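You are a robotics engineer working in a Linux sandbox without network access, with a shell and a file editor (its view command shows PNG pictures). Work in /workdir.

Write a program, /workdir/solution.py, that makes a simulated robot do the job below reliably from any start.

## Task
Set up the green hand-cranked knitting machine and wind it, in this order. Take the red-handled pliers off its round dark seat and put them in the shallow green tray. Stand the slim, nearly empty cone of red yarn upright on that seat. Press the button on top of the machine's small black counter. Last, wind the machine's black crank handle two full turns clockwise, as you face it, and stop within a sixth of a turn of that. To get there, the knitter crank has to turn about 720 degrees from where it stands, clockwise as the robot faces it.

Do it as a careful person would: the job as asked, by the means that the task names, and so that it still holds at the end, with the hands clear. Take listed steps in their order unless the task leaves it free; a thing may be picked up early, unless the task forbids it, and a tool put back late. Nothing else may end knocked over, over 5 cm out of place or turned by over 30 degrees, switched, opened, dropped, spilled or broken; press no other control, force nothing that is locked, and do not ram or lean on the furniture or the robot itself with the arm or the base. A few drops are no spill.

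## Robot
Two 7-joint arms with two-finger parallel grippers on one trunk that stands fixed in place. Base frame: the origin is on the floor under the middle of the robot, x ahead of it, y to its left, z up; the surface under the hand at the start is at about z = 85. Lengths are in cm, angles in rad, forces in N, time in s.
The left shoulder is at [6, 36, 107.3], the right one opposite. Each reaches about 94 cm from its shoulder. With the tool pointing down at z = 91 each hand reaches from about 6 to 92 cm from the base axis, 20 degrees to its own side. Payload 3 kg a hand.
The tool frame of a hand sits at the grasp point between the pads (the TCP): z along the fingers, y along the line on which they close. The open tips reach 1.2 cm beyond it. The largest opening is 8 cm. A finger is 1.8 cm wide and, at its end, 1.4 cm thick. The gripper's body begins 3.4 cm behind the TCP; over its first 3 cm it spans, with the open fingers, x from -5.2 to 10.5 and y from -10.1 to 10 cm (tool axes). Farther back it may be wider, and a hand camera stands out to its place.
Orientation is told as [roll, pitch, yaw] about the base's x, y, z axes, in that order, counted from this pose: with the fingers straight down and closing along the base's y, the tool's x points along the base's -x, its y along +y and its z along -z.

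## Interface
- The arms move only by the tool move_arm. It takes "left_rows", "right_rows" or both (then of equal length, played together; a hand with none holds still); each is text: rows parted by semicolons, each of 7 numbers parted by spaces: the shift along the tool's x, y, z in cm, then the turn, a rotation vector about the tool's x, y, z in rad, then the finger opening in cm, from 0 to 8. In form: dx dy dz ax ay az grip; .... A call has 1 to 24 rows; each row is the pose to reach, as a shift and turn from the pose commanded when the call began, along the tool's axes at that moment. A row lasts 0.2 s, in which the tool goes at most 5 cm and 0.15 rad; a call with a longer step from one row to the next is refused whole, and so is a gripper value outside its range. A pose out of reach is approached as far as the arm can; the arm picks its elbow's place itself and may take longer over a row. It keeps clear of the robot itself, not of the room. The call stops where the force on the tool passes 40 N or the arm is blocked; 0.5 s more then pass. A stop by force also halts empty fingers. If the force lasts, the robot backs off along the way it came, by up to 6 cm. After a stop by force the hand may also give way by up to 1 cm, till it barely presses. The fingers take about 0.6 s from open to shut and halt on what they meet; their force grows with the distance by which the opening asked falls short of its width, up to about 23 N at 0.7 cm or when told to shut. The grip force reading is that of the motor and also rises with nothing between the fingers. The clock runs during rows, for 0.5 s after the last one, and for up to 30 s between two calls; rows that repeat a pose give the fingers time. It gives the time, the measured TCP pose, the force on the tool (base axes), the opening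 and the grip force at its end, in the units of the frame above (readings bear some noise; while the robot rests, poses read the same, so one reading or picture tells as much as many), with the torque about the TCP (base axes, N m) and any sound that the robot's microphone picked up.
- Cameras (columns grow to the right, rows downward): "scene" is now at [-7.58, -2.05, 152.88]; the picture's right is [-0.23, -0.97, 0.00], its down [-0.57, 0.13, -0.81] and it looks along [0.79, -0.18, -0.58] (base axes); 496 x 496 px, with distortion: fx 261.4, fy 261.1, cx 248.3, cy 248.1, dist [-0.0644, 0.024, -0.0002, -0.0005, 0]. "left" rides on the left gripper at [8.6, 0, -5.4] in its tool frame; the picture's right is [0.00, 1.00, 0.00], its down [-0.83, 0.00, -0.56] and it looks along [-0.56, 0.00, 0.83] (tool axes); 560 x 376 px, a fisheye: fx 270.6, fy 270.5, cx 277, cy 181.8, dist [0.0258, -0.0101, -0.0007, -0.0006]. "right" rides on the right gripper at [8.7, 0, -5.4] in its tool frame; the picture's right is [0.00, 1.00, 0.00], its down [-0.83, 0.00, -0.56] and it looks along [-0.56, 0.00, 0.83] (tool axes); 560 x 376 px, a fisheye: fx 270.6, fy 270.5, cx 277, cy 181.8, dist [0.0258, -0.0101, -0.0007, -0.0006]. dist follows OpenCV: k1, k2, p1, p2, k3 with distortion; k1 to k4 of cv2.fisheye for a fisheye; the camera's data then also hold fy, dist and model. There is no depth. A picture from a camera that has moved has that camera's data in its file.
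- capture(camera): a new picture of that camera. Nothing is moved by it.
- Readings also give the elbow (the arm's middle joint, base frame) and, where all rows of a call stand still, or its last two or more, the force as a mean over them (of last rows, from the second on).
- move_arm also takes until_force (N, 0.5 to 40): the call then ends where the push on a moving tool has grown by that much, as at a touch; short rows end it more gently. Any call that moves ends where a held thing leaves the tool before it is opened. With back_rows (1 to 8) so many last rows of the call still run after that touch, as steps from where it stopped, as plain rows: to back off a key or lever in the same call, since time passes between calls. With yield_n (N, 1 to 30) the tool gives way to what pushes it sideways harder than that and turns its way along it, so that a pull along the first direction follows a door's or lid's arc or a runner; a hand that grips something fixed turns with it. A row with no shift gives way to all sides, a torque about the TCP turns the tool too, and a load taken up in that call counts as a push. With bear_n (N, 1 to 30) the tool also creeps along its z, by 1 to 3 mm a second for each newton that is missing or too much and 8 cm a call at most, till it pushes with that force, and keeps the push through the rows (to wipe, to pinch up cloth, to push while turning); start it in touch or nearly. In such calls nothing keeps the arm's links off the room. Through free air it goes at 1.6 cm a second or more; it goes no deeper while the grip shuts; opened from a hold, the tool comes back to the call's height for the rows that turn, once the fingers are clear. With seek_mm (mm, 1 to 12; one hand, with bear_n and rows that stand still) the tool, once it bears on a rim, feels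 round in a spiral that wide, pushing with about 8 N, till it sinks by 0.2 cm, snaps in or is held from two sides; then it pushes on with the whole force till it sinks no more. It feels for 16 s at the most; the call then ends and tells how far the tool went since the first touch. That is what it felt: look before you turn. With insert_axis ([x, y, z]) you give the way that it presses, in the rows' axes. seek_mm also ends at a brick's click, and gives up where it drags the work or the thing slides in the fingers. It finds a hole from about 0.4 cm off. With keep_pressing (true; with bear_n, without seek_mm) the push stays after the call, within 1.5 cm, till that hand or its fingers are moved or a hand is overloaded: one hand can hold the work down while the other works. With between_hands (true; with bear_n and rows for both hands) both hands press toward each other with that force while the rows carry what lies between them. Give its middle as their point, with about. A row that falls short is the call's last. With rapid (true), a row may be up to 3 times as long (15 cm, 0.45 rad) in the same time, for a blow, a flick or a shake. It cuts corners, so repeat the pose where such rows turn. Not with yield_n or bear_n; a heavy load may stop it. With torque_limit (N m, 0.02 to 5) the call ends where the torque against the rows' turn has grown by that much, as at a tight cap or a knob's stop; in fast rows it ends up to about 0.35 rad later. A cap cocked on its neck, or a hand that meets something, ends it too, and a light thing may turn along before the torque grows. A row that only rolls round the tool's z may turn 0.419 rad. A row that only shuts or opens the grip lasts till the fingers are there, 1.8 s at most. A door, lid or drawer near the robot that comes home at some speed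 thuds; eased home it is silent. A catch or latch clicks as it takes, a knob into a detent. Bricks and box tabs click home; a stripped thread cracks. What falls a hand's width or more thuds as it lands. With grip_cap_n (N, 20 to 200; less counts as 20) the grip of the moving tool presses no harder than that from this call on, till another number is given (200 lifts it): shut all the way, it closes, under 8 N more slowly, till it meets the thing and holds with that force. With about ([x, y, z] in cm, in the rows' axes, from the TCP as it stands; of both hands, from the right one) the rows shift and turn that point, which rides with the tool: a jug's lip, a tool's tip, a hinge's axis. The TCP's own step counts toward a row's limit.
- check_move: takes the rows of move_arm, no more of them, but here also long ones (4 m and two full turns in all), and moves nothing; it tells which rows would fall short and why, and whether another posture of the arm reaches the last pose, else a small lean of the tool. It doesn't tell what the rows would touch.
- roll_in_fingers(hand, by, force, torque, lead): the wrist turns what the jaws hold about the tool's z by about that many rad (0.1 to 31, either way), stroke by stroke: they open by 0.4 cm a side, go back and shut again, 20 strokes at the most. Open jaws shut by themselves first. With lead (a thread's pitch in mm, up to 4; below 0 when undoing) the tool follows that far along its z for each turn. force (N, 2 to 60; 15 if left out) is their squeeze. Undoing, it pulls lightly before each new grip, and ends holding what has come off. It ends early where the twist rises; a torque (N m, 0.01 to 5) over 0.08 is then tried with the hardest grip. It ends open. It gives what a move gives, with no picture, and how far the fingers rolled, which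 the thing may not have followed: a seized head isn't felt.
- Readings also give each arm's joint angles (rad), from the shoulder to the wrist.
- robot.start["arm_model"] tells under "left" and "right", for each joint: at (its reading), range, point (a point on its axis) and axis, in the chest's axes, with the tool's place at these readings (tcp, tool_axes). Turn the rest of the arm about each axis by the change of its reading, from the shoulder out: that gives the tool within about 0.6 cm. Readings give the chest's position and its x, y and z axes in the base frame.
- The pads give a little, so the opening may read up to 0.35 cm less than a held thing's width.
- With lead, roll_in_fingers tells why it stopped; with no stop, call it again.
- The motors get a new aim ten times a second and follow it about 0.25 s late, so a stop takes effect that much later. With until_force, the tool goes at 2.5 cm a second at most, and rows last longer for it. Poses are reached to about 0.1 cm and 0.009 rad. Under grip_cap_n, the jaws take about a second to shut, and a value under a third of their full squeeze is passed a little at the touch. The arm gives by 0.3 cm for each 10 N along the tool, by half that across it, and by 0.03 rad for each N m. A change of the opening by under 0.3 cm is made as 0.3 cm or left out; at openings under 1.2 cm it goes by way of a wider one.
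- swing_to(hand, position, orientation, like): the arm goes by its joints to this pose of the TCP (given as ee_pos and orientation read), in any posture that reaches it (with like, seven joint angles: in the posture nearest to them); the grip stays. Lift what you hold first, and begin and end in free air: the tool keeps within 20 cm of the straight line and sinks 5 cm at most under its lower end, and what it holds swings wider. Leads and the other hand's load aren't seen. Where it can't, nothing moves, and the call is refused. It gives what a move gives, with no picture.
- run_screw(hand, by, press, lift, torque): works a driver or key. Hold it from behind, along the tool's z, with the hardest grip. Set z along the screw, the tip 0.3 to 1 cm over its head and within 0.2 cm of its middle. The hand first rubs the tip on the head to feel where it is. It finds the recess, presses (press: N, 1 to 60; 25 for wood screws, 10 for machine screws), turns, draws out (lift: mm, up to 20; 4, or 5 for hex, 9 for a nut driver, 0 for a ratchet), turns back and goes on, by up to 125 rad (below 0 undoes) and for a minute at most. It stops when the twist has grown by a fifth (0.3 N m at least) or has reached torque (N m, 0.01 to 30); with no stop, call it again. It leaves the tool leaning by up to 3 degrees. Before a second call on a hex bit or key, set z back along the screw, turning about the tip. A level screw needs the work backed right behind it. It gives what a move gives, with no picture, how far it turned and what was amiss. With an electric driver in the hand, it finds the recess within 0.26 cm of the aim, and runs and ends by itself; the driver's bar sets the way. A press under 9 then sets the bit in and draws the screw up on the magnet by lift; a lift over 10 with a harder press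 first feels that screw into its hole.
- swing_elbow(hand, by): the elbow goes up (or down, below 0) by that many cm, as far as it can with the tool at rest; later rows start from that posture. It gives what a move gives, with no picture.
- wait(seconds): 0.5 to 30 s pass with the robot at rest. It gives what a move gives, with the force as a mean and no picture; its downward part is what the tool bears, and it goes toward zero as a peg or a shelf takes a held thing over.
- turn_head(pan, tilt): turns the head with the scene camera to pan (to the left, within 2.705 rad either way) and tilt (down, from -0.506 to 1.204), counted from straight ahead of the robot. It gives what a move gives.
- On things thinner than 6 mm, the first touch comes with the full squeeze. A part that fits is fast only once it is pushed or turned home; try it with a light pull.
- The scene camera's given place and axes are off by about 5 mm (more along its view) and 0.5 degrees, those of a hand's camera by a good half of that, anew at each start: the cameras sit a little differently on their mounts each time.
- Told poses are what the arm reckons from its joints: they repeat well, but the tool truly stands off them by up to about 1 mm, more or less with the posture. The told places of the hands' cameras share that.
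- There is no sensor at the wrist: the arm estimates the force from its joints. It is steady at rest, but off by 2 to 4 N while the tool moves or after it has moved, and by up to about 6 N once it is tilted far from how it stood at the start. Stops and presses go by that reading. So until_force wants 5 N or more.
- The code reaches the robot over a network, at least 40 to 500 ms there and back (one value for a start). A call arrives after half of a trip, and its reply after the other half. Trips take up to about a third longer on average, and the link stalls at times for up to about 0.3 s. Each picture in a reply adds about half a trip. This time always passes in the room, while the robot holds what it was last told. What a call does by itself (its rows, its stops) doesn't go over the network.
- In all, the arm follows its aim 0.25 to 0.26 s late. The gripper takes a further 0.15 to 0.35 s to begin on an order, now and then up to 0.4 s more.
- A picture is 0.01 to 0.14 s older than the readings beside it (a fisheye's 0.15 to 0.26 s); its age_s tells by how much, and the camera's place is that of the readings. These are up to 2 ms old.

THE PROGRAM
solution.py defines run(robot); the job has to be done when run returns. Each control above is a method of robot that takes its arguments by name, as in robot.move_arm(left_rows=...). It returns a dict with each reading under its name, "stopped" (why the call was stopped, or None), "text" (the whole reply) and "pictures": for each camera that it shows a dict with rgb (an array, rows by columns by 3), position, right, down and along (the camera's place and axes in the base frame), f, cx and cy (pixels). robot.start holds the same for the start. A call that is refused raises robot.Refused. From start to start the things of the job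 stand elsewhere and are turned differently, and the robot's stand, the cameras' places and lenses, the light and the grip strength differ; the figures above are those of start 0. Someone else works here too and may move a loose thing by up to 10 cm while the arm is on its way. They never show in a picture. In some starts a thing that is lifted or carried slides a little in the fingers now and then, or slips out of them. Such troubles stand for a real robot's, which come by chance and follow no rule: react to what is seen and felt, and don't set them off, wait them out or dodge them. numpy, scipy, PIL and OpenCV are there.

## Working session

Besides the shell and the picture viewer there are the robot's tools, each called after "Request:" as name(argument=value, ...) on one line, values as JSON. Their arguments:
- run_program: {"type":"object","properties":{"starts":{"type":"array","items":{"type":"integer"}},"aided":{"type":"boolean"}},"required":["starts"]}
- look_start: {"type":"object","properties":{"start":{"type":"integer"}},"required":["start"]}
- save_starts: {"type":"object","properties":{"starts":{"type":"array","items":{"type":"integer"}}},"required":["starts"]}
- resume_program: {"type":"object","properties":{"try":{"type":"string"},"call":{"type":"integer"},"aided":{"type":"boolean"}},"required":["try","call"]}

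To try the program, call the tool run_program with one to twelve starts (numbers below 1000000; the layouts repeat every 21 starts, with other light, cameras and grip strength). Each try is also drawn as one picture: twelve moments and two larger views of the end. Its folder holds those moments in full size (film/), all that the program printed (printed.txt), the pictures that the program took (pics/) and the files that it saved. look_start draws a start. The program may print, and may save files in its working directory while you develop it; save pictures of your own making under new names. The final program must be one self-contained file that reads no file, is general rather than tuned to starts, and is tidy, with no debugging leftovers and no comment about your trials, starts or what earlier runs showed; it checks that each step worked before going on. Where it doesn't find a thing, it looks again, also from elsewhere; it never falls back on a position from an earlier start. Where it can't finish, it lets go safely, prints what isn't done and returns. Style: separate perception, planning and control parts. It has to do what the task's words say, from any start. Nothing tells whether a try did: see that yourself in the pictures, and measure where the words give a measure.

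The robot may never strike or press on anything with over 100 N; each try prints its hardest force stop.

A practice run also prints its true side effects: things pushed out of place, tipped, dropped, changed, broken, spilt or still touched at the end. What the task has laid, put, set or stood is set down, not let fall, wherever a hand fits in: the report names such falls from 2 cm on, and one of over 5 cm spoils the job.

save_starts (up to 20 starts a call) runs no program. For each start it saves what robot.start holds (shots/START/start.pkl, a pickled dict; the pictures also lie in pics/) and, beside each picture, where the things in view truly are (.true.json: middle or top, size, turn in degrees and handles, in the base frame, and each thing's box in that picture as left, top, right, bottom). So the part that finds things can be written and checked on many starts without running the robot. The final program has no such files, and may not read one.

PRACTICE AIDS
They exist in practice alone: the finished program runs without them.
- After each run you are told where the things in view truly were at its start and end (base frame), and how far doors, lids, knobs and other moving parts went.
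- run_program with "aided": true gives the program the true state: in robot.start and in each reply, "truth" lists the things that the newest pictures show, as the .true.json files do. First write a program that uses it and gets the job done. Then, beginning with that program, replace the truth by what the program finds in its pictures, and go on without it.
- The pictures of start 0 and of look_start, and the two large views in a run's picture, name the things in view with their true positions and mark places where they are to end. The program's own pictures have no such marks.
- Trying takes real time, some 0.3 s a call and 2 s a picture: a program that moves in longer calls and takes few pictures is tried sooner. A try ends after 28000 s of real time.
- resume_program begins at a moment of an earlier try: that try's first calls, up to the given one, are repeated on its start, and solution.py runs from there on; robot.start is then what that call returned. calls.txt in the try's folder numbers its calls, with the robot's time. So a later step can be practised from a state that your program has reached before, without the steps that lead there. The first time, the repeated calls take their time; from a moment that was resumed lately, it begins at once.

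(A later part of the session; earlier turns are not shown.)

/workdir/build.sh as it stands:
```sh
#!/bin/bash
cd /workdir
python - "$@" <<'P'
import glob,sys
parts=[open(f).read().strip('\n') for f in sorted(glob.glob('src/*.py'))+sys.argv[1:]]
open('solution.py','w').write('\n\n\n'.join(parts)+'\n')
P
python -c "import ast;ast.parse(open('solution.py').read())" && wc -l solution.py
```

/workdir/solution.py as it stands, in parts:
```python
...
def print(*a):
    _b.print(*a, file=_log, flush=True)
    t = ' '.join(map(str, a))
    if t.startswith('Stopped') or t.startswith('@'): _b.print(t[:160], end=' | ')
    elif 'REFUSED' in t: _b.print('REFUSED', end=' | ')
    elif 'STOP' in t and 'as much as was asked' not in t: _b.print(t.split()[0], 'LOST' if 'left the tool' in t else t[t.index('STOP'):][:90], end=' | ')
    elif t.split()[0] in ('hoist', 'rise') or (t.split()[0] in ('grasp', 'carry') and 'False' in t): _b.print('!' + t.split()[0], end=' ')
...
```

```bash
cd /workdir && cat dev/lib.py | head -40; ./build.sh; (OMP_NUM_THREADS=1 python dev/pl7.py 0 1 2 3 4 5 6 7 8 9 10 > /tmp/a.txt 2>&1 & OMP_NUM_THREADS=1 python dev/pl7.py 11 12 13 14 15 16 17 18 19 20 > /tmp/b.txt 2>&1; wait); cat /tmp/a.txt /tmp/b.txt
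```

```text
import glob,pickle,json,sys,time
import numpy as np
np.set_printoptions(precision=2,suppress=True,linewidth=200)
for _f in sorted(glob.glob('/workdir/src/*.py')): exec(compile(open(_f).read(),_f,'exec'))
def load(s):
    d=pickle.load(open(f'/workdir/shots/{s}/start.pkl','rb')); T={}
    for c in ['scene','left','right']:
        for t in json.load(open(f'/workdir/shots/{s}/pics/000_{c}.true.json'))['things']:
            T[t['name']+('_top' if 'top' in t else '')]=t
    return d,T
def tool_of(d,h): return Pose(d[h+'_ee_pos'],Rotation.from_euler('xyz',d[h+'_orientation']).as_matrix()@FINGERS_DOWN)
def views(d): return {c:View(p,None if c=='scene' else tool_of(d,c)) for c,p in d['pictures'].items()}
def true_poses(T):
    m=Pose([*T['knitter supply seat_top']['top'][:2],85]); t=T['passed sample tray_top']; tray=Pose.flat(*t['top'][:2],85,np.radians(t['yaw']))
    c=Pose([*T['nearly empty cone']['centre'][:2],85]); p=T['pliers']; pl=Pose.flat(*p['centre'],np.radians(p['yaw']))*Pose([0,.75,0])
    return m,tray,c,pl
def picview(f,gap=8.0):
    p=json.load(open(f.replace('.png','.json'))); p['rgb']=cv2.imread(f)[:,:,::-1].copy(); v=View(p)
    if v.fisheye:
        Rc=axes_from(np.array([-.563,0,.8265]),Y); R=v.camera.R@Rc.T; v.tool=Pose(v.camera.p-R@[8.6,0,-5.4],R); v.gap=gap
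    return v
def overlay(w,parts):
    im=w.rgb[:,:,::-1].copy(); im[~w.seen]//=2; L=w.paint(parts)[0]; e=(L!=np.roll(L,1,0))|(L!=np.roll(L,1,1)); im[e]=(0,255,255); return cv2.resize(im,(330,330))
def setup(s):
    d,T=load(s); m,tray,c,pl=true_poses(T); pl.p[2]=87.9
    sc=Scene(m,tray,c,pl,0.0,0.0); arms={h:Arm(h,d['arm_model'][h],d['chest position']) for h in HANDS}
    P={h:Planner(arms[h],PARKED.copy(),sc,arms[o].spheres(PARKED,HAND_SPHERES)) for h,o in (HANDS,HANDS[::-1])}
    return sc,P
def desc(t): return f'tilt {np.degrees(np.arccos(-t.R[2,2])):.0f} hd {np.degrees(bearing(t.R[:,2])):.0f} side {np.degrees(np.arcsin(t.R[2,1])):.0f}'

def tilted_cone(x, y, z, yaw, tilt): return Pose((x, y, z), turn(2, yaw) @ turn(1, tilt)) * Pose(-CONE_HEIGHT / 2 * Z)
2117 solution.py
0: pliers l x-0.1 h5.1 n15 (2s) | cone r x0.0 h6.1 n31 (3s) |
1: drag l; pliers l x0.5 h5.1 n15 (2s) | cone l x0.0 h4.1 n19 (2s) |
2: pliers l x0.3 h5.1 n28 (2s) | cone l x0.0 h4.1 n13 (2s) |
3: drag l; pliers l x0.5 h5.1 n16 (2s) | cone l x0.0 h4.1 n21 (1s) |
4: pliers r x0.2 h5.1 n22 (2s) | cone r x0.0 h4.1 n30 (5s) |
5: pliers r x0.3 h5.1 n28 (2s) | cone l x0.0 h4.1 n11 (1s) |
6: pliers l x0.3 h5.1 n20 (2s) | cone l x0.0 h4.1 n11 (1s) |
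7: pliers r x0.2 h5.1 n21 (2s) | cone r x0.0 h4.1 n16 (1s) |
8: pliers r x0.2 h5.1 n21 (2s) | cone r x0.0 h4.1 n17 (1s) |
9: pliers l x0.2 h5.1 n25 (3s) | cone l x0.0 h4.1 n19 (4s) |
10: pliers l x0.5 h5.1 n22 (2s) | cone l x0.0 h4.1 n19 (1s) |
11: pliers l x0.3 h5.1 n28 (2s) | cone l x0.0 h4.1 n14 (1s) |
12: pliers l x0.3 h5.1 n30 (2s) | cone l x0.0 h4.1 n13 (1s) |
13: pliers l x0.1 h5.1 n22 (2s) | cone l x0.0 h4.1 n21 (1s) |
14: pliers r x0.1 h5.1 n22 (3s) | cone l x0.0 h4.1 n14 (1s) |
15: pliers l x0.5 h5.1 n24 (2s) | cone l x0.0 h4.1 n23 (1s) |
16: drag l; pliers l x0.5 h5.1 n27 (3s) | cone l x0.0 h4.1 n16 (1s) |
17: pliers l x0.3 h5.1 n25 (2s) | cone l x0.0 h4.1 n21 (1s) |
18: drag l; pliers l x-0.2 h5.1 n23 (2s) | cone l x0.0 h4.1 n13 (1s) |
19: pliers r x0.3 h5.1 n27 (2s) | cone r x0.0 h4.1 n27 (2s) |
20: drag l; pliers l x0.1 h5.1 n12 (2s) | cone l x0.0 h4.1 n20 (1s) |
```

```bash
cd /workdir && cat src/d_control.py src/e_job.py
```

```text
# =============================================================================
# Control: readings, pictures and elementary moves
# =============================================================================

class Unfinished(Exception):
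    """A step that cannot be done."""


class Body:
    """The robot, with its latest readings."""
    MOST_ROWS = 24

    def __init__(self, robot):
        self.robot, self.state = robot, robot.start
        self.arms = {hand: Arm(hand, robot.start["arm_model"][hand], robot.start["chest position"])
                     for hand in HANDS}
        self.opening = {hand: float(np.clip(round(self.gap(hand), 1), 0, OPEN)) for hand in HANDS}

    def tool(self, hand):
        axes = Rotation.from_euler("xyz", self.state[hand + "_orientation"]).as_matrix()
        return Pose(self.state[hand + "_ee_pos"], axes @ FINGERS_DOWN)

    def posture(self, hand):
        return np.array(self.state[hand + "_joint angles"])

    def gap(self, hand):
        return self.state[hand + "_finger_gap"]

    def force(self, hand):
        return np.array(self.state[hand + "_wrist_force"])

    def held_width(self, hand):
        """The width of what the shut fingers hold, once they press on it; about zero if they are empty."""
        for _ in range(3):
            if self.state[hand + "_finger_force"] < 8:
                self.state = self.robot.wait(seconds=0.6)
        return self.gap(hand)

    def look(self, hand):
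        return View(self.robot.capture(camera=hand)["pictures"][hand], self.tool(hand), self.gap(hand))

    def look_round(self, pan, tilt):
        self.state = self.robot.turn_head(pan=float(pan), tilt=float(tilt))
        return View(self.robot.capture(camera="scene")["pictures"]["scene"])

    def follow(self, hand, path, **options):
        """Move the tool through poses, one a row; tells whether nothing stopped it."""
        path = list(path)
        while path:
            origin = self.tool(hand)
            path = line(origin, path[0], 4.5, 0.14) + path[1:]
            poses, path = path[:self.MOST_ROWS], path[self.MOST_ROWS:]
            rows = [(*origin.local(pose.p), *rotvec(origin.R.T @ pose.R), self.opening[hand]) for pose in poses]
            if not self._play(hand, rows, **options):
                return False
        return True

    def reach(self, hand, pose, step=2.0, **options):
        return self.follow(hand, line(self.tool(hand), pose, step), **options)

    def set_fingers(self, hand, opening):
        if opening != self.opening[hand]:
            self.opening[hand] = opening
            self._play(hand, [(0, 0, 0, 0, 0, 0, opening)] * 2)

    def close_on(self, hand, width):
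        """Shut the fingers on a thing of about this width, slowly, so that it can settle between them."""
        openings = np.arange(self.opening[hand], width - 0.4, -0.35)
        self._play(hand, [(0, 0, 0, 0, 0, 0, opening) for opening in openings])
        self.set_fingers(hand, 0.0)

    def lower(self, hand, pose):
        """Bring what the hand holds down to a pose or a little beyond, till it rests on something."""
        self.reach(hand, pose.moved(0.8 * Z), 1.0, until_force=7)
        lowest, height = pose.moved(-1.5 * Z), np.inf
        while lowest.p[2] + 0.2 < self.tool(hand).p[2] < height - 0.15:
            height = self.tool(hand).p[2]
            self.reach(hand, lowest, 0.2, until_force=5)

    def push_down(self, hand, depth, most_force):
        """Press down in small steps, to the stop after a click; tells whether there was a click."""
        rest, clicked = self.force(hand), False
        step = (*self.tool(hand).R.T @ (-0.2 * Z), 0, 0, 0, self.opening[hand])
        for _ in range(round(depth / 0.2)):
            self._play(hand, [step])
            clicked |= "click" in str(self.state.get("heard"))
            if self.force(hand)[2] - rest[2] > (10 if clicked else most_force):
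                break
        return clicked

    def _play(self, hand, rows, **options):
        text = "; ".join(" ".join(f"{value:.4f}" for value in row) for row in rows)
        self.state = self.robot.move_arm(**{hand + "_rows": text}, **options)
        return not self.state["stopped"]

    def swing(self, hand, postures):
        """Go by the joints through postures, in short hops; tells whether the arm got there."""
        for goal in postures:
            start = self.posture(hand)
            hops = int(np.abs(goal - start)[:6].max() / 0.9) + 1
            for share in np.arange(1, hops + 1) / hops:
                posture = start + share * (goal - start)
                tool = self.arms[hand].tool(posture)
                try:
                    self.state = self.robot.swing_to(
                        hand=hand, position=tool.p.tolist(), like=posture.tolist(),
                        orientation=Rotation.from_matrix(tool.R @ FINGERS_DOWN).as_euler("xyz").tolist())
                except self.robot.Refused:
                    continue
                if self.state["stopped"]:
                    return False
            if self.tool(hand).distance(self.arms[hand].tool(goal)) > 3:
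                return False
        return True


class Mover:
    """Takes the arms from place to place; while one works, the other is parked."""

    def __init__(self, body, scene):
        self.body, self.scene = body, scene

    def planner(self, hand, attempt=0):
        other_arm = self.body.arms[OTHER[hand]].spheres(PARKED, HAND_SPHERES)
        return Planner(self.body.arms[hand], self.body.posture(hand), self.scene, other_arm, attempt)

    def best_plan(self, plan_with, attempt):
        """The cheaper of the two arms' plans as (hand, *plan), without its cost; or None."""
        plans = [(plan[0], hand, *plan[1:]) for hand in HANDS if (plan := plan_with(self.planner(hand, attempt)))]
        return min(plans, key=lambda plan: plan[0])[1:] if plans else None

    def fold_arms(self):
        """Park both arms before anything is known of the bench: first inward, then aside."""
        for hand in HANDS:
            folded = self.body.posture(hand)
            folded[1::2] = PARKED[1::2]
            self.body.swing(hand, [folded, PARKED])

    def park(self, hand):
        return np.abs(self.body.posture(hand) - PARKED).max() < 0.35 or self.travel(hand, PARKED)

    def go(self, hand, posture):
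        return self.park(OTHER[hand]) and self.travel(hand, posture)

    def travel(self, hand, posture, load=None, without=()):
        for attempt in range(3):
            stops = self.planner(hand, attempt).swing(posture, self.body.opening[hand], load, without)
            if stops and self.body.swing(hand, stops):
                return True
            self.rise(hand, 6)
        return False

    def rise(self, hand, height):
        """Lift the hand, straight up or up and back, whichever is freer."""
        tool, room = self.body.tool(hand), self.planner(hand).room()
        ways = [line(tool, tool.backed(back).moved(height * Z)) for back in (0, height / 2)]
        self.body.follow(hand, max(ways, key=lambda way: min(room.clearance(along(way, HAND_SPHERES)).min(), 1.0)))
# =============================================================================
# The job
# =============================================================================

class Lookout:
    """Keeps the scene up to date, and moves head and hands to where they can see."""
    HEAD_AIMS = ((0.0, 0.72), (0.5, 0.72), (-0.5, 0.72), (0.0, 0.5), (0.0, 0.95))
    # Places in the machine's axes from which the hands' cameras cover the bench.
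    SEARCH_SPOTS = ((-5, 0, 2), (-32, 22, 0), (-32, -8, 0), (-32, -38, 0), (0, 24, 0))

    def __init__(self, body, mover, scene):
        self.body, self.mover, self.scene = body, mover, scene
        self.forget_pliers()

    def forget_pliers(self):
        """The pliers may have moved: earlier pictures of them no longer count."""
        self.sightings, self.pliers_known = [], False

    def spot(self, name, view):
        """Look for the tray, cone or pliers in a picture; note its pose and tell whether that is now known."""
        scene = self.scene
        if name == "pliers":
            return self.spot_pliers(view)
        if name == "tray":
            pose = scene.tray and find_tray(view, scene.tray) or find_tray(view)
        else:
            pose = find_cone(view, scene.machine, scene.cone)
        if pose:
            setattr(scene, name, pose)
        return pose is not None

    def spot_pliers(self, view):
        """Where the pliers may be propped up on something, it takes pictures from two places to know them."""
        scene = self.scene
        found = self.pliers_known and track_pliers(view, scene.pliers, scene.spread, scene.cone)
        if not found:
            found = find_pliers(view, scene.machine, scene.tray, scene.cone, scene.pliers)
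            if found is None:
                return False
            others = [other for other in self.sightings if other.agrees(found)]
            self.sightings = others + [found] * (view.tool is not None)
            self.pliers_known = view.tool is not None and surely_level(found, scene.machine)
            others = sorted((other for other in others if other.parallax(found) > 0.2), key=found.parallax)
            if others and view.tool is not None and not self.pliers_known:
                found = fit_leaning_pliers([found, *others[-2:]], scene.machine, scene.tray)
                self.pliers_known = found.convinces(0.52)
        scene.pliers, scene.spread = found.pose, found.spread
        return self.pliers_known

    def overviews(self):
        for pan, tilt in self.HEAD_AIMS:
            yield self.body.look_round(pan, tilt)

    def close_views(self, point, count=3, distance=28):
        """Pictures of a point by the hands' cameras, each from another place."""
        options = [(cost, hand, posture) for hand in HANDS
                   for cost, posture in self.mover.planner(hand).viewpoints(point, distance)]
        visited = []
        for _, hand, posture in sorted(options, key=lambda option: option[0]):
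            eye = self.body.arms[hand].tool(posture)(CAMERA_PLACE)
            if len(visited) < count and all(np.linalg.norm(eye - place) > 8 for place in visited):
                visited.append(eye)
                if self.mover.go(hand, posture):
                    yield self.body.look(hand)

    def survey(self):
        """Find everything that the job needs, first from the head, then the machine from close by."""
        scene = self.scene
        for view in self.overviews():
            scene.machine = scene.machine or find_machine(view)
            if scene.machine and all([getattr(scene, name) or self.spot(name, view) for name in ("cone", "tray")]):
                scene.crank = find_crank(view, scene.machine) or 0.0
                break
        if scene.machine is None:
            raise Unfinished("the knitting machine is not to be seen")
        self.search("cone")
        self.search("tray")
        for view in self.close_views(scene.machine((-3, -3, 2)), 4):
            if self.refine_machine(view):
                self.spot("pliers", view)
                break
        else:
            raise Unfinished("the machine's seat cannot be made out from close by")
        if not self.pliers_known:
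            self.search("pliers")

    def refine_machine(self, view):
        scene = self.scene
        machine = refine_machine(view, scene.machine, cone_cover(scene.cone) + pliers_cover(scene.pliers))
        scene.machine = machine or scene.machine
        return machine is not None

    def tray_unmoved(self, view):
        """Whether a picture, even of a part of the tray only, agrees with its noted pose."""
        noted = self.scene.tray
        tray = find_tray(view, noted)
        return tray is not None and tray.distance(noted) < 2.0 and tray.angle(noted) < 0.12

    def inspect(self, name):
        """Look from close by at the place where a thing was last."""
        pose = getattr(self.scene, name)
        point, distance = (pose(8 * Z), 30) if name == "cone" else (pose.p + 2 * Z, 28)
        return any(self.spot(name, view) for view in self.close_views(point, 3, distance))

    def search(self, name):
        """Find a thing: where it was last, then from the head, then all over the bench."""
        if getattr(self.scene, name) and self.inspect(name):
            return
        for hand in HANDS:
            self.mover.park(hand)
        sweep = (view for spot in self.SEARCH_SPOTS for view in self.close_views(self.scene.machine(spot), 1, 36))
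        for view in itertools.chain(self.overviews(), sweep):
            before = getattr(self.scene, name)
            self.spot(name, view)
            if getattr(self.scene, name) is not before and self.inspect(name):
                return
        raise Unfinished(f"the {name} cannot be found")

    def crank(self, view, near):
        """Note the crank's angle, in the turn that is nearest to a given one; tell whether it was seen."""
        angle = find_crank(view, self.scene.machine)
        if angle is not None:
            self.scene.crank = near + wrap(angle - near)
        return angle is not None


class Job:
    """The steps of the job. Each one checks its outcome, tries again, and raises Unfinished at last."""
    ATTEMPTS = 12
    WINDING = 4 * np.pi
    EMPTY = 0.6  # shut fingers that read less than this hold nothing

    def __init__(self, robot):
        self.scene, self.body = Scene(), Body(robot)
        self.mover = Mover(self.body, self.scene)
        self.lookout = Lookout(self.body, self.mover, self.scene)
        self.fallen = False  # whether the thing being moved was last let fall, not set down

    def steps(self):
        return [("look over the bench", self.prepare),
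                ("put the pliers in the tray", lambda: self.bring(PLIERS)),
                ("stand the cone on the seat", lambda: self.bring(CONE)),
                ("press the counter's button", self.press_button),
                ("wind the crank two turns", self.wind),
                ("check that everything is still in place", self.check)]

    def prepare(self):
        self.mover.fold_arms()
        self.lookout.survey()

    # ---- pliers and cone

    def bring(self, cargo):
        """Set a thing down in its place, and see that it is there. One that falls into place is set down anew."""
        self.fallen = False
        for attempt in range(self.ATTEMPTS):
            plan = self.plan_for(cargo, attempt)
            if plan is None:
                self.scene.snags = ()
            landed = plan is not None and self.handle(cargo, *plan)
            self.review(cargo, plan and plan[0], landed)
            if cargo.arrived(self.scene) and not (self.fallen and plan and attempt < self.ATTEMPTS - 1):
                return
        raise Unfinished(f"the {cargo.name} could not be put in place")

    def plan_for(self, cargo, attempt):
        """How to carry a thing to its place; where it offers no steady grip, it is first shifted elsewhere."""
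        plan = self.mover.best_plan(lambda planner: planner.transfer(cargo), attempt)
        steady = plan is not None and not plan[2].sag
        if cargo.arrived(self.scene):
            return plan if steady else None
        if plan is None or (not steady and cargo.better_shifted(self.scene, attempt)):
            plan = self.mover.best_plan(lambda planner: planner.shift(cargo), attempt) or plan
        return plan or self.mover.best_plan(lambda planner: planner.transfer(cargo, spare=-0.4), attempt)

    def review(self, cargo, hand, landed):
        """See where a thing is after a go at it; where that is not as expected, look more closely."""
        lookout, scene = self.lookout, self.scene
        view = hand and self.body.look(hand)
        seen = view and lookout.spot(cargo.name, view) and landed == cargo.arrived(scene)
        if cargo is PLIERS and scene.pliers.distance(scene.tray) < 24:
            if not (seen and landed and lookout.tray_unmoved(view)):
                lookout.search("tray")
        if not seen:
            lookout.search(cargo.name)

    def handle(self, cargo, hand, posture, grip, way=None):
        """Take a thing and carry it, or shift it along a given way; tells whether it was set down in its place."""
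        body, landed = self.body, False
        body.set_fingers(hand, OPEN)
        if not self.mover.go(hand, posture):
            return False
        if self.grasp(hand, cargo, grip):
            if way or self.holds(hand, grip):
                if way:
                    self.tow(hand, [body.tool(hand) * pose for pose in way])
                else:
                    landed, grip = self.carry(hand, cargo, grip)
                self.fallen = body.held_width(hand) < self.EMPTY
                rest = self.resting_under(hand, grip) * grip.hold
                if not (landed or self.fallen) and body.tool(hand).p[2] > rest.p[2] + 1:
                    body.lower(hand, rest)
            setattr(self.scene, cargo.name, self.resting_under(hand, grip))
        self.let_go(hand, cargo, grip)
        return landed and not self.fallen

    def grasp(self, hand, cargo, grip):
        """Come at a thing in stages, looking at each, and shut the fingers; False if it is not as planned."""
        body = self.body
        tool = getattr(self.scene, cargo.name) * grip.reach
        for stage in range(2):
            body.reach(hand, cargo.stations(tool)[stage])
            view = body.look(hand)
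            if stage and cargo is PLIERS and not view.shows(self.scene.pliers(PLIERS.HANDLES)):
                break
            if not self.lookout.spot(cargo.name, view):
                return False
            expected, tool = tool, getattr(self.scene, cargo.name) * grip.reach
            if tool.distance(expected) > 2.0 or tool.angle(expected) > 0.2:
                return False
        self.lookout.forget_pliers()
        body.set_fingers(hand, grip.opening)
        near = tool.backed(1.0)
        body.follow(hand, line(body.tool(hand), near, 0.5) + line(near, tool, 0.2), until_force=7)
        if body.tool(hand).distance(tool) > cargo.leeway:
            if cargo is PLIERS:
                tips = np.array([(0, side * (grip.opening / 2 + 0.7), FINGER_REACH + 0.4, 0.4) for side in (1, -1)])
                self.scene.snags += (along([body.tool(hand)], tips)[0],)
            return False
        self.scene.snags = ()
        body.close_on(hand, grip.width)
        return body.held_width(hand) > self.EMPTY

    def holds(self, hand, grip):
        width = self.body.held_width(hand)
        return width > self.EMPTY and abs(width - grip.width) < 1.2

    def tow(self, hand, path):
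        """Take a pinched thing along a path; go on if it only rolls onto its narrow side between the fingers."""
        body = self.body
        width = body.gap(hand)
        if not body.follow(hand, path) and self.EMPTY < body.held_width(hand) < width - 0.5:
            body.follow(hand, path[np.argmin([pose.distance(body.tool(hand)) for pose in path]):])

    def carry(self, hand, cargo, grip):
        """Take what the hand holds to its place and set it down; gives whether it got there, and the grip."""
        body = self.body
        for attempt in range(6):
            planner = self.mover.planner(hand, attempt)
            legs = planner.delivery(cargo, grip, body.tool(hand))
            if legs is None:
                if not self.hoist(hand, cargo, grip, planner):
                    break
            elif cargo is PLIERS:
                if not (body.follow(hand, legs[0]) and body.follow(hand, legs[1]) and self.holds(hand, grip)):
                    break
                if self.land_pliers(hand, grip, legs[2][-1]):
                    return True, grip
                if not (self.holds(hand, grip) and self.sight_tray(hand)):
                    break
            else:
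                across, grip = self.convey_cone(hand, grip, *legs[:2])
                if not self.holds(hand, grip):
                    break
                if across:
                    body.lower(hand, legs[2][-1])
                    return True, grip
        return False, grip

    def land_pliers(self, hand, grip, tool):
        """Lower the pliers into the tray, if that is where it was; tells whether they got down to its floor."""
        if not self.lookout.tray_unmoved(self.body.look(hand)):
            return False
        self.body.lower(hand, tool)
        return self.body.tool(hand).p[2] < tool.p[2] + 1.3 + grip.sag / 2

    def sight_tray(self, hand):
        """Find the tray anew from higher up, with the pliers in hand; tells whether it was seen."""
        for height in (17, 25):
            self.mover.rise(hand, max(BENCH_Z + height - self.body.tool(hand).p[2], 0))
            if self.lookout.spot("tray", self.body.look(hand)):
                return True
        return any(self.lookout.spot("tray", view) for view in self.lookout.overviews())

    def convey_cone(self, hand, grip, up, across):
        """Carry the cone in short stretches, for as long as it stays put between the fingers.

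        Gives whether it went all the way, and the grip as it is now.
        """
        body = self.body
        width = body.held_width(hand)
        for stretch in [up] + [across[i:i + 4] for i in range(0, len(across), 4)]:
            went = body.follow(hand, stretch)
            if body.held_width(hand) < self.EMPTY:
                return False, grip
            view = body.look(hand)
            assumed = view.tool * grip.hold.inverse()
            cone = find_held_cone(view, assumed) or assumed.backed((width - view.gap) / CONE_TAPER)
            if not went or cone.distance(assumed) > 1.2:
                return False, replace(grip, hold=cone.inverse() * view.tool)
        return True, grip

    def hoist(self, hand, cargo, grip, planner):
        """Swing a thing to over its place, where the arm cannot go there on a level path."""
        landings = planner.landings(cargo, grip, self.body.tool(hand))
        if not landings:
            return False
        self.mover.rise(hand, 10)
        return (self.holds(hand, grip) and self.mover.travel(hand, landings[0][2], grip.load, (cargo.name,))
                and self.holds(hand, grip))

    def resting_under(self, hand, grip):
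        """The pose that the thing in hand has once it is lowered straight onto what is under it."""
        pose = self.body.tool(hand) * grip.hold.inverse()
        spheres = carried(grip.shape, pose.p, pose.R)
        level = surface_under(pose.p, self.scene.machine, self.scene.tray)
        return pose.moved((level - (spheres[:, 2] - spheres[:, 3]).min()) * Z)

    def let_go(self, hand, cargo, grip):
        """Open and withdraw; fingers that have lost the thing withdraw first, so as not to stir it."""
        body = self.body
        if body.opening[hand] == 0 and body.gap(hand) > self.EMPTY:
            body.set_fingers(hand, grip.release)
        way_out = cargo.approach(body.tool(hand))[-2::-1]
        if self.mover.planner(hand).room(cargo.name).clearance(along(way_out, HAND_SPHERES)).min() > 0:
            body.follow(hand, way_out)
        else:
            self.mover.rise(hand, 10)
        body.set_fingers(hand, OPEN)

    # ---- button

    def press_button(self):
        body, planned = self.body, self.scene.machine(BUTTON)
        for attempt in range(4):
            plan = self.mover.best_plan(lambda planner: planner.press(planned), attempt)
            if plan is None:
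                continue
            hand, posture, tool = plan
            body.set_fingers(hand, OPEN)
            if not self.mover.go(hand, posture):
                continue
            body.reach(hand, tool.moved(9 * Z))
            button = find_button(body.look(hand), self.scene.machine)
            if button is not None:
                tool = tool.moved((button - planned) / 2)
            body.set_fingers(hand, 0.0)
            body.reach(hand, tool.moved(0.6 * Z), 1.5, until_force=8)
            clicked = body.push_down(hand, 1.8, 30)
            body.reach(hand, tool.moved(9 * Z))
            if clicked:
                return
        raise Unfinished("the button did not click")

    # ---- crank

    def wind(self):
        body, scene, goal = self.body, self.scene, None
        for attempt in range(self.ATTEMPTS):
            remaining = self.WINDING if goal is None else goal - scene.crank
            for span in remaining / np.array([1, 2, 4]):
                if plan := self.mover.best_plan(lambda planner: planner.winding(scene.crank, span), attempt):
                    break
            else:
                continue
            hand, posture, fork = plan
            body.set_fingers(hand, Fork.GAP)
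            if not self.mover.go(hand, posture):
                continue
            expected = scene.crank
            body.reach(hand, fork.waiting(expected))
            if not self.lookout.crank(body.look(hand), expected):
                continue
            if goal is None:
                goal = scene.crank + self.WINDING
            if abs(scene.crank - expected) < 0.3:
                self.turn_crank(hand, fork, goal if span == remaining else scene.crank + span)
            if goal - scene.crank < 0.35:
                return
        raise Unfinished("the crank could not be wound all the way")

    def turn_crank(self, hand, fork, stop):
        """Wind toward an angle, stroke by stroke, for as long as the handle is seen to come along."""
        body, scene = self.body, self.scene
        if body.follow(hand, fork.entry(scene.crank), until_force=8):
            for start, end in fork.strokes(scene.crank, stop):
                if body.follow(hand, fork.reset(body.tool(hand), start, end)):
                    body.follow(hand, fork.stroke(start, end))
                scene.crank = (start + end) / 2
                if not self.lookout.crank(body.look(hand), scene.crank) or abs(scene.crank - end) > 0.3:
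                    break
        body.follow(hand, fork.exit(body.tool(hand)))
        self.lookout.crank(body.look(hand), scene.crank)

    # ---- the end

    def check(self):
        """Look the bench over once more, and put back what has left its place."""
        for cargo in (PLIERS, CONE):
            self.clear_hands()
            put = getattr(self.scene, cargo.name)
            view = self.body.look_round(bearing(put.p), 0.72)
            self.lookout.spot(cargo.name, view)
            if getattr(self.scene, cargo.name).distance(put) > 4:
                self.lookout.search(cargo.name)
                if not cargo.arrived(self.scene):
                    self.bring(cargo)

    def clear_hands(self):
        """Set down whatever a hand still holds, and park both arms."""
        body = self.body
        for hand in HANDS:
            if body.opening[hand] == 0 and body.gap(hand) > self.EMPTY:
                tool = body.tool(hand)
                body.lower(hand, tool.moved((BENCH_Z + 2 - tool.p[2]) * Z))
                body.set_fingers(hand, OPEN)
                self.mover.rise(hand, 12)
            self.mover.park(hand)


def run(robot):
    job = Job(robot)
    steps = job.steps()
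    for number, (_, step) in enumerate(steps):
        try:
            step()
        except (Unfinished, robot.Refused) as reason:
            print(f"Stopped: {reason}. Not done: " + "; ".join(name for name, _ in steps[number:]) + ".")
            break
    if job.scene.machine is not None:
        job.clear_hands()
```

```bash
cd /workdir && ./build.sh && grep -n -i -E "truth|open\(|pickle|imwrite|debug|dbg|start [0-9]|trial" solution.py; awk 'length>120' solution.py | wc -l; python -m pyflakes solution.py 2>/dev/null; python - <<'P'
import ast,re,collections
src=open('solution.py').read(); t=ast.parse(src)
names=set()
for n in ast.walk(t):
    if isinstance(n,(ast.FunctionDef,ast.ClassDef)): names.add(n.name)
    if isinstance(n,ast.Name) and isinstance(n.ctx,ast.Store): names.add(n.id)
    if isinstance(n,ast.alias): names.add(n.asname or n.name)
w=collections.Counter(re.findall(r'\w+',src))
print([n for n in names if w[n]<2])
P
grep -n "print" solution.py; md5sum solution.py; cp solution.py old/solution_039.py; cp -r src old/src_039
```

```text
2117 solution.py
0
['__mul__', '__call__', 'run', 'Y']
2114:            print(f"Stopped: {reason}. Not done: " + "; ".join(name for name, _ in steps[number:]) + ".")
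5040d9aca031869dbc483cff84cda7fd  solution.py
```

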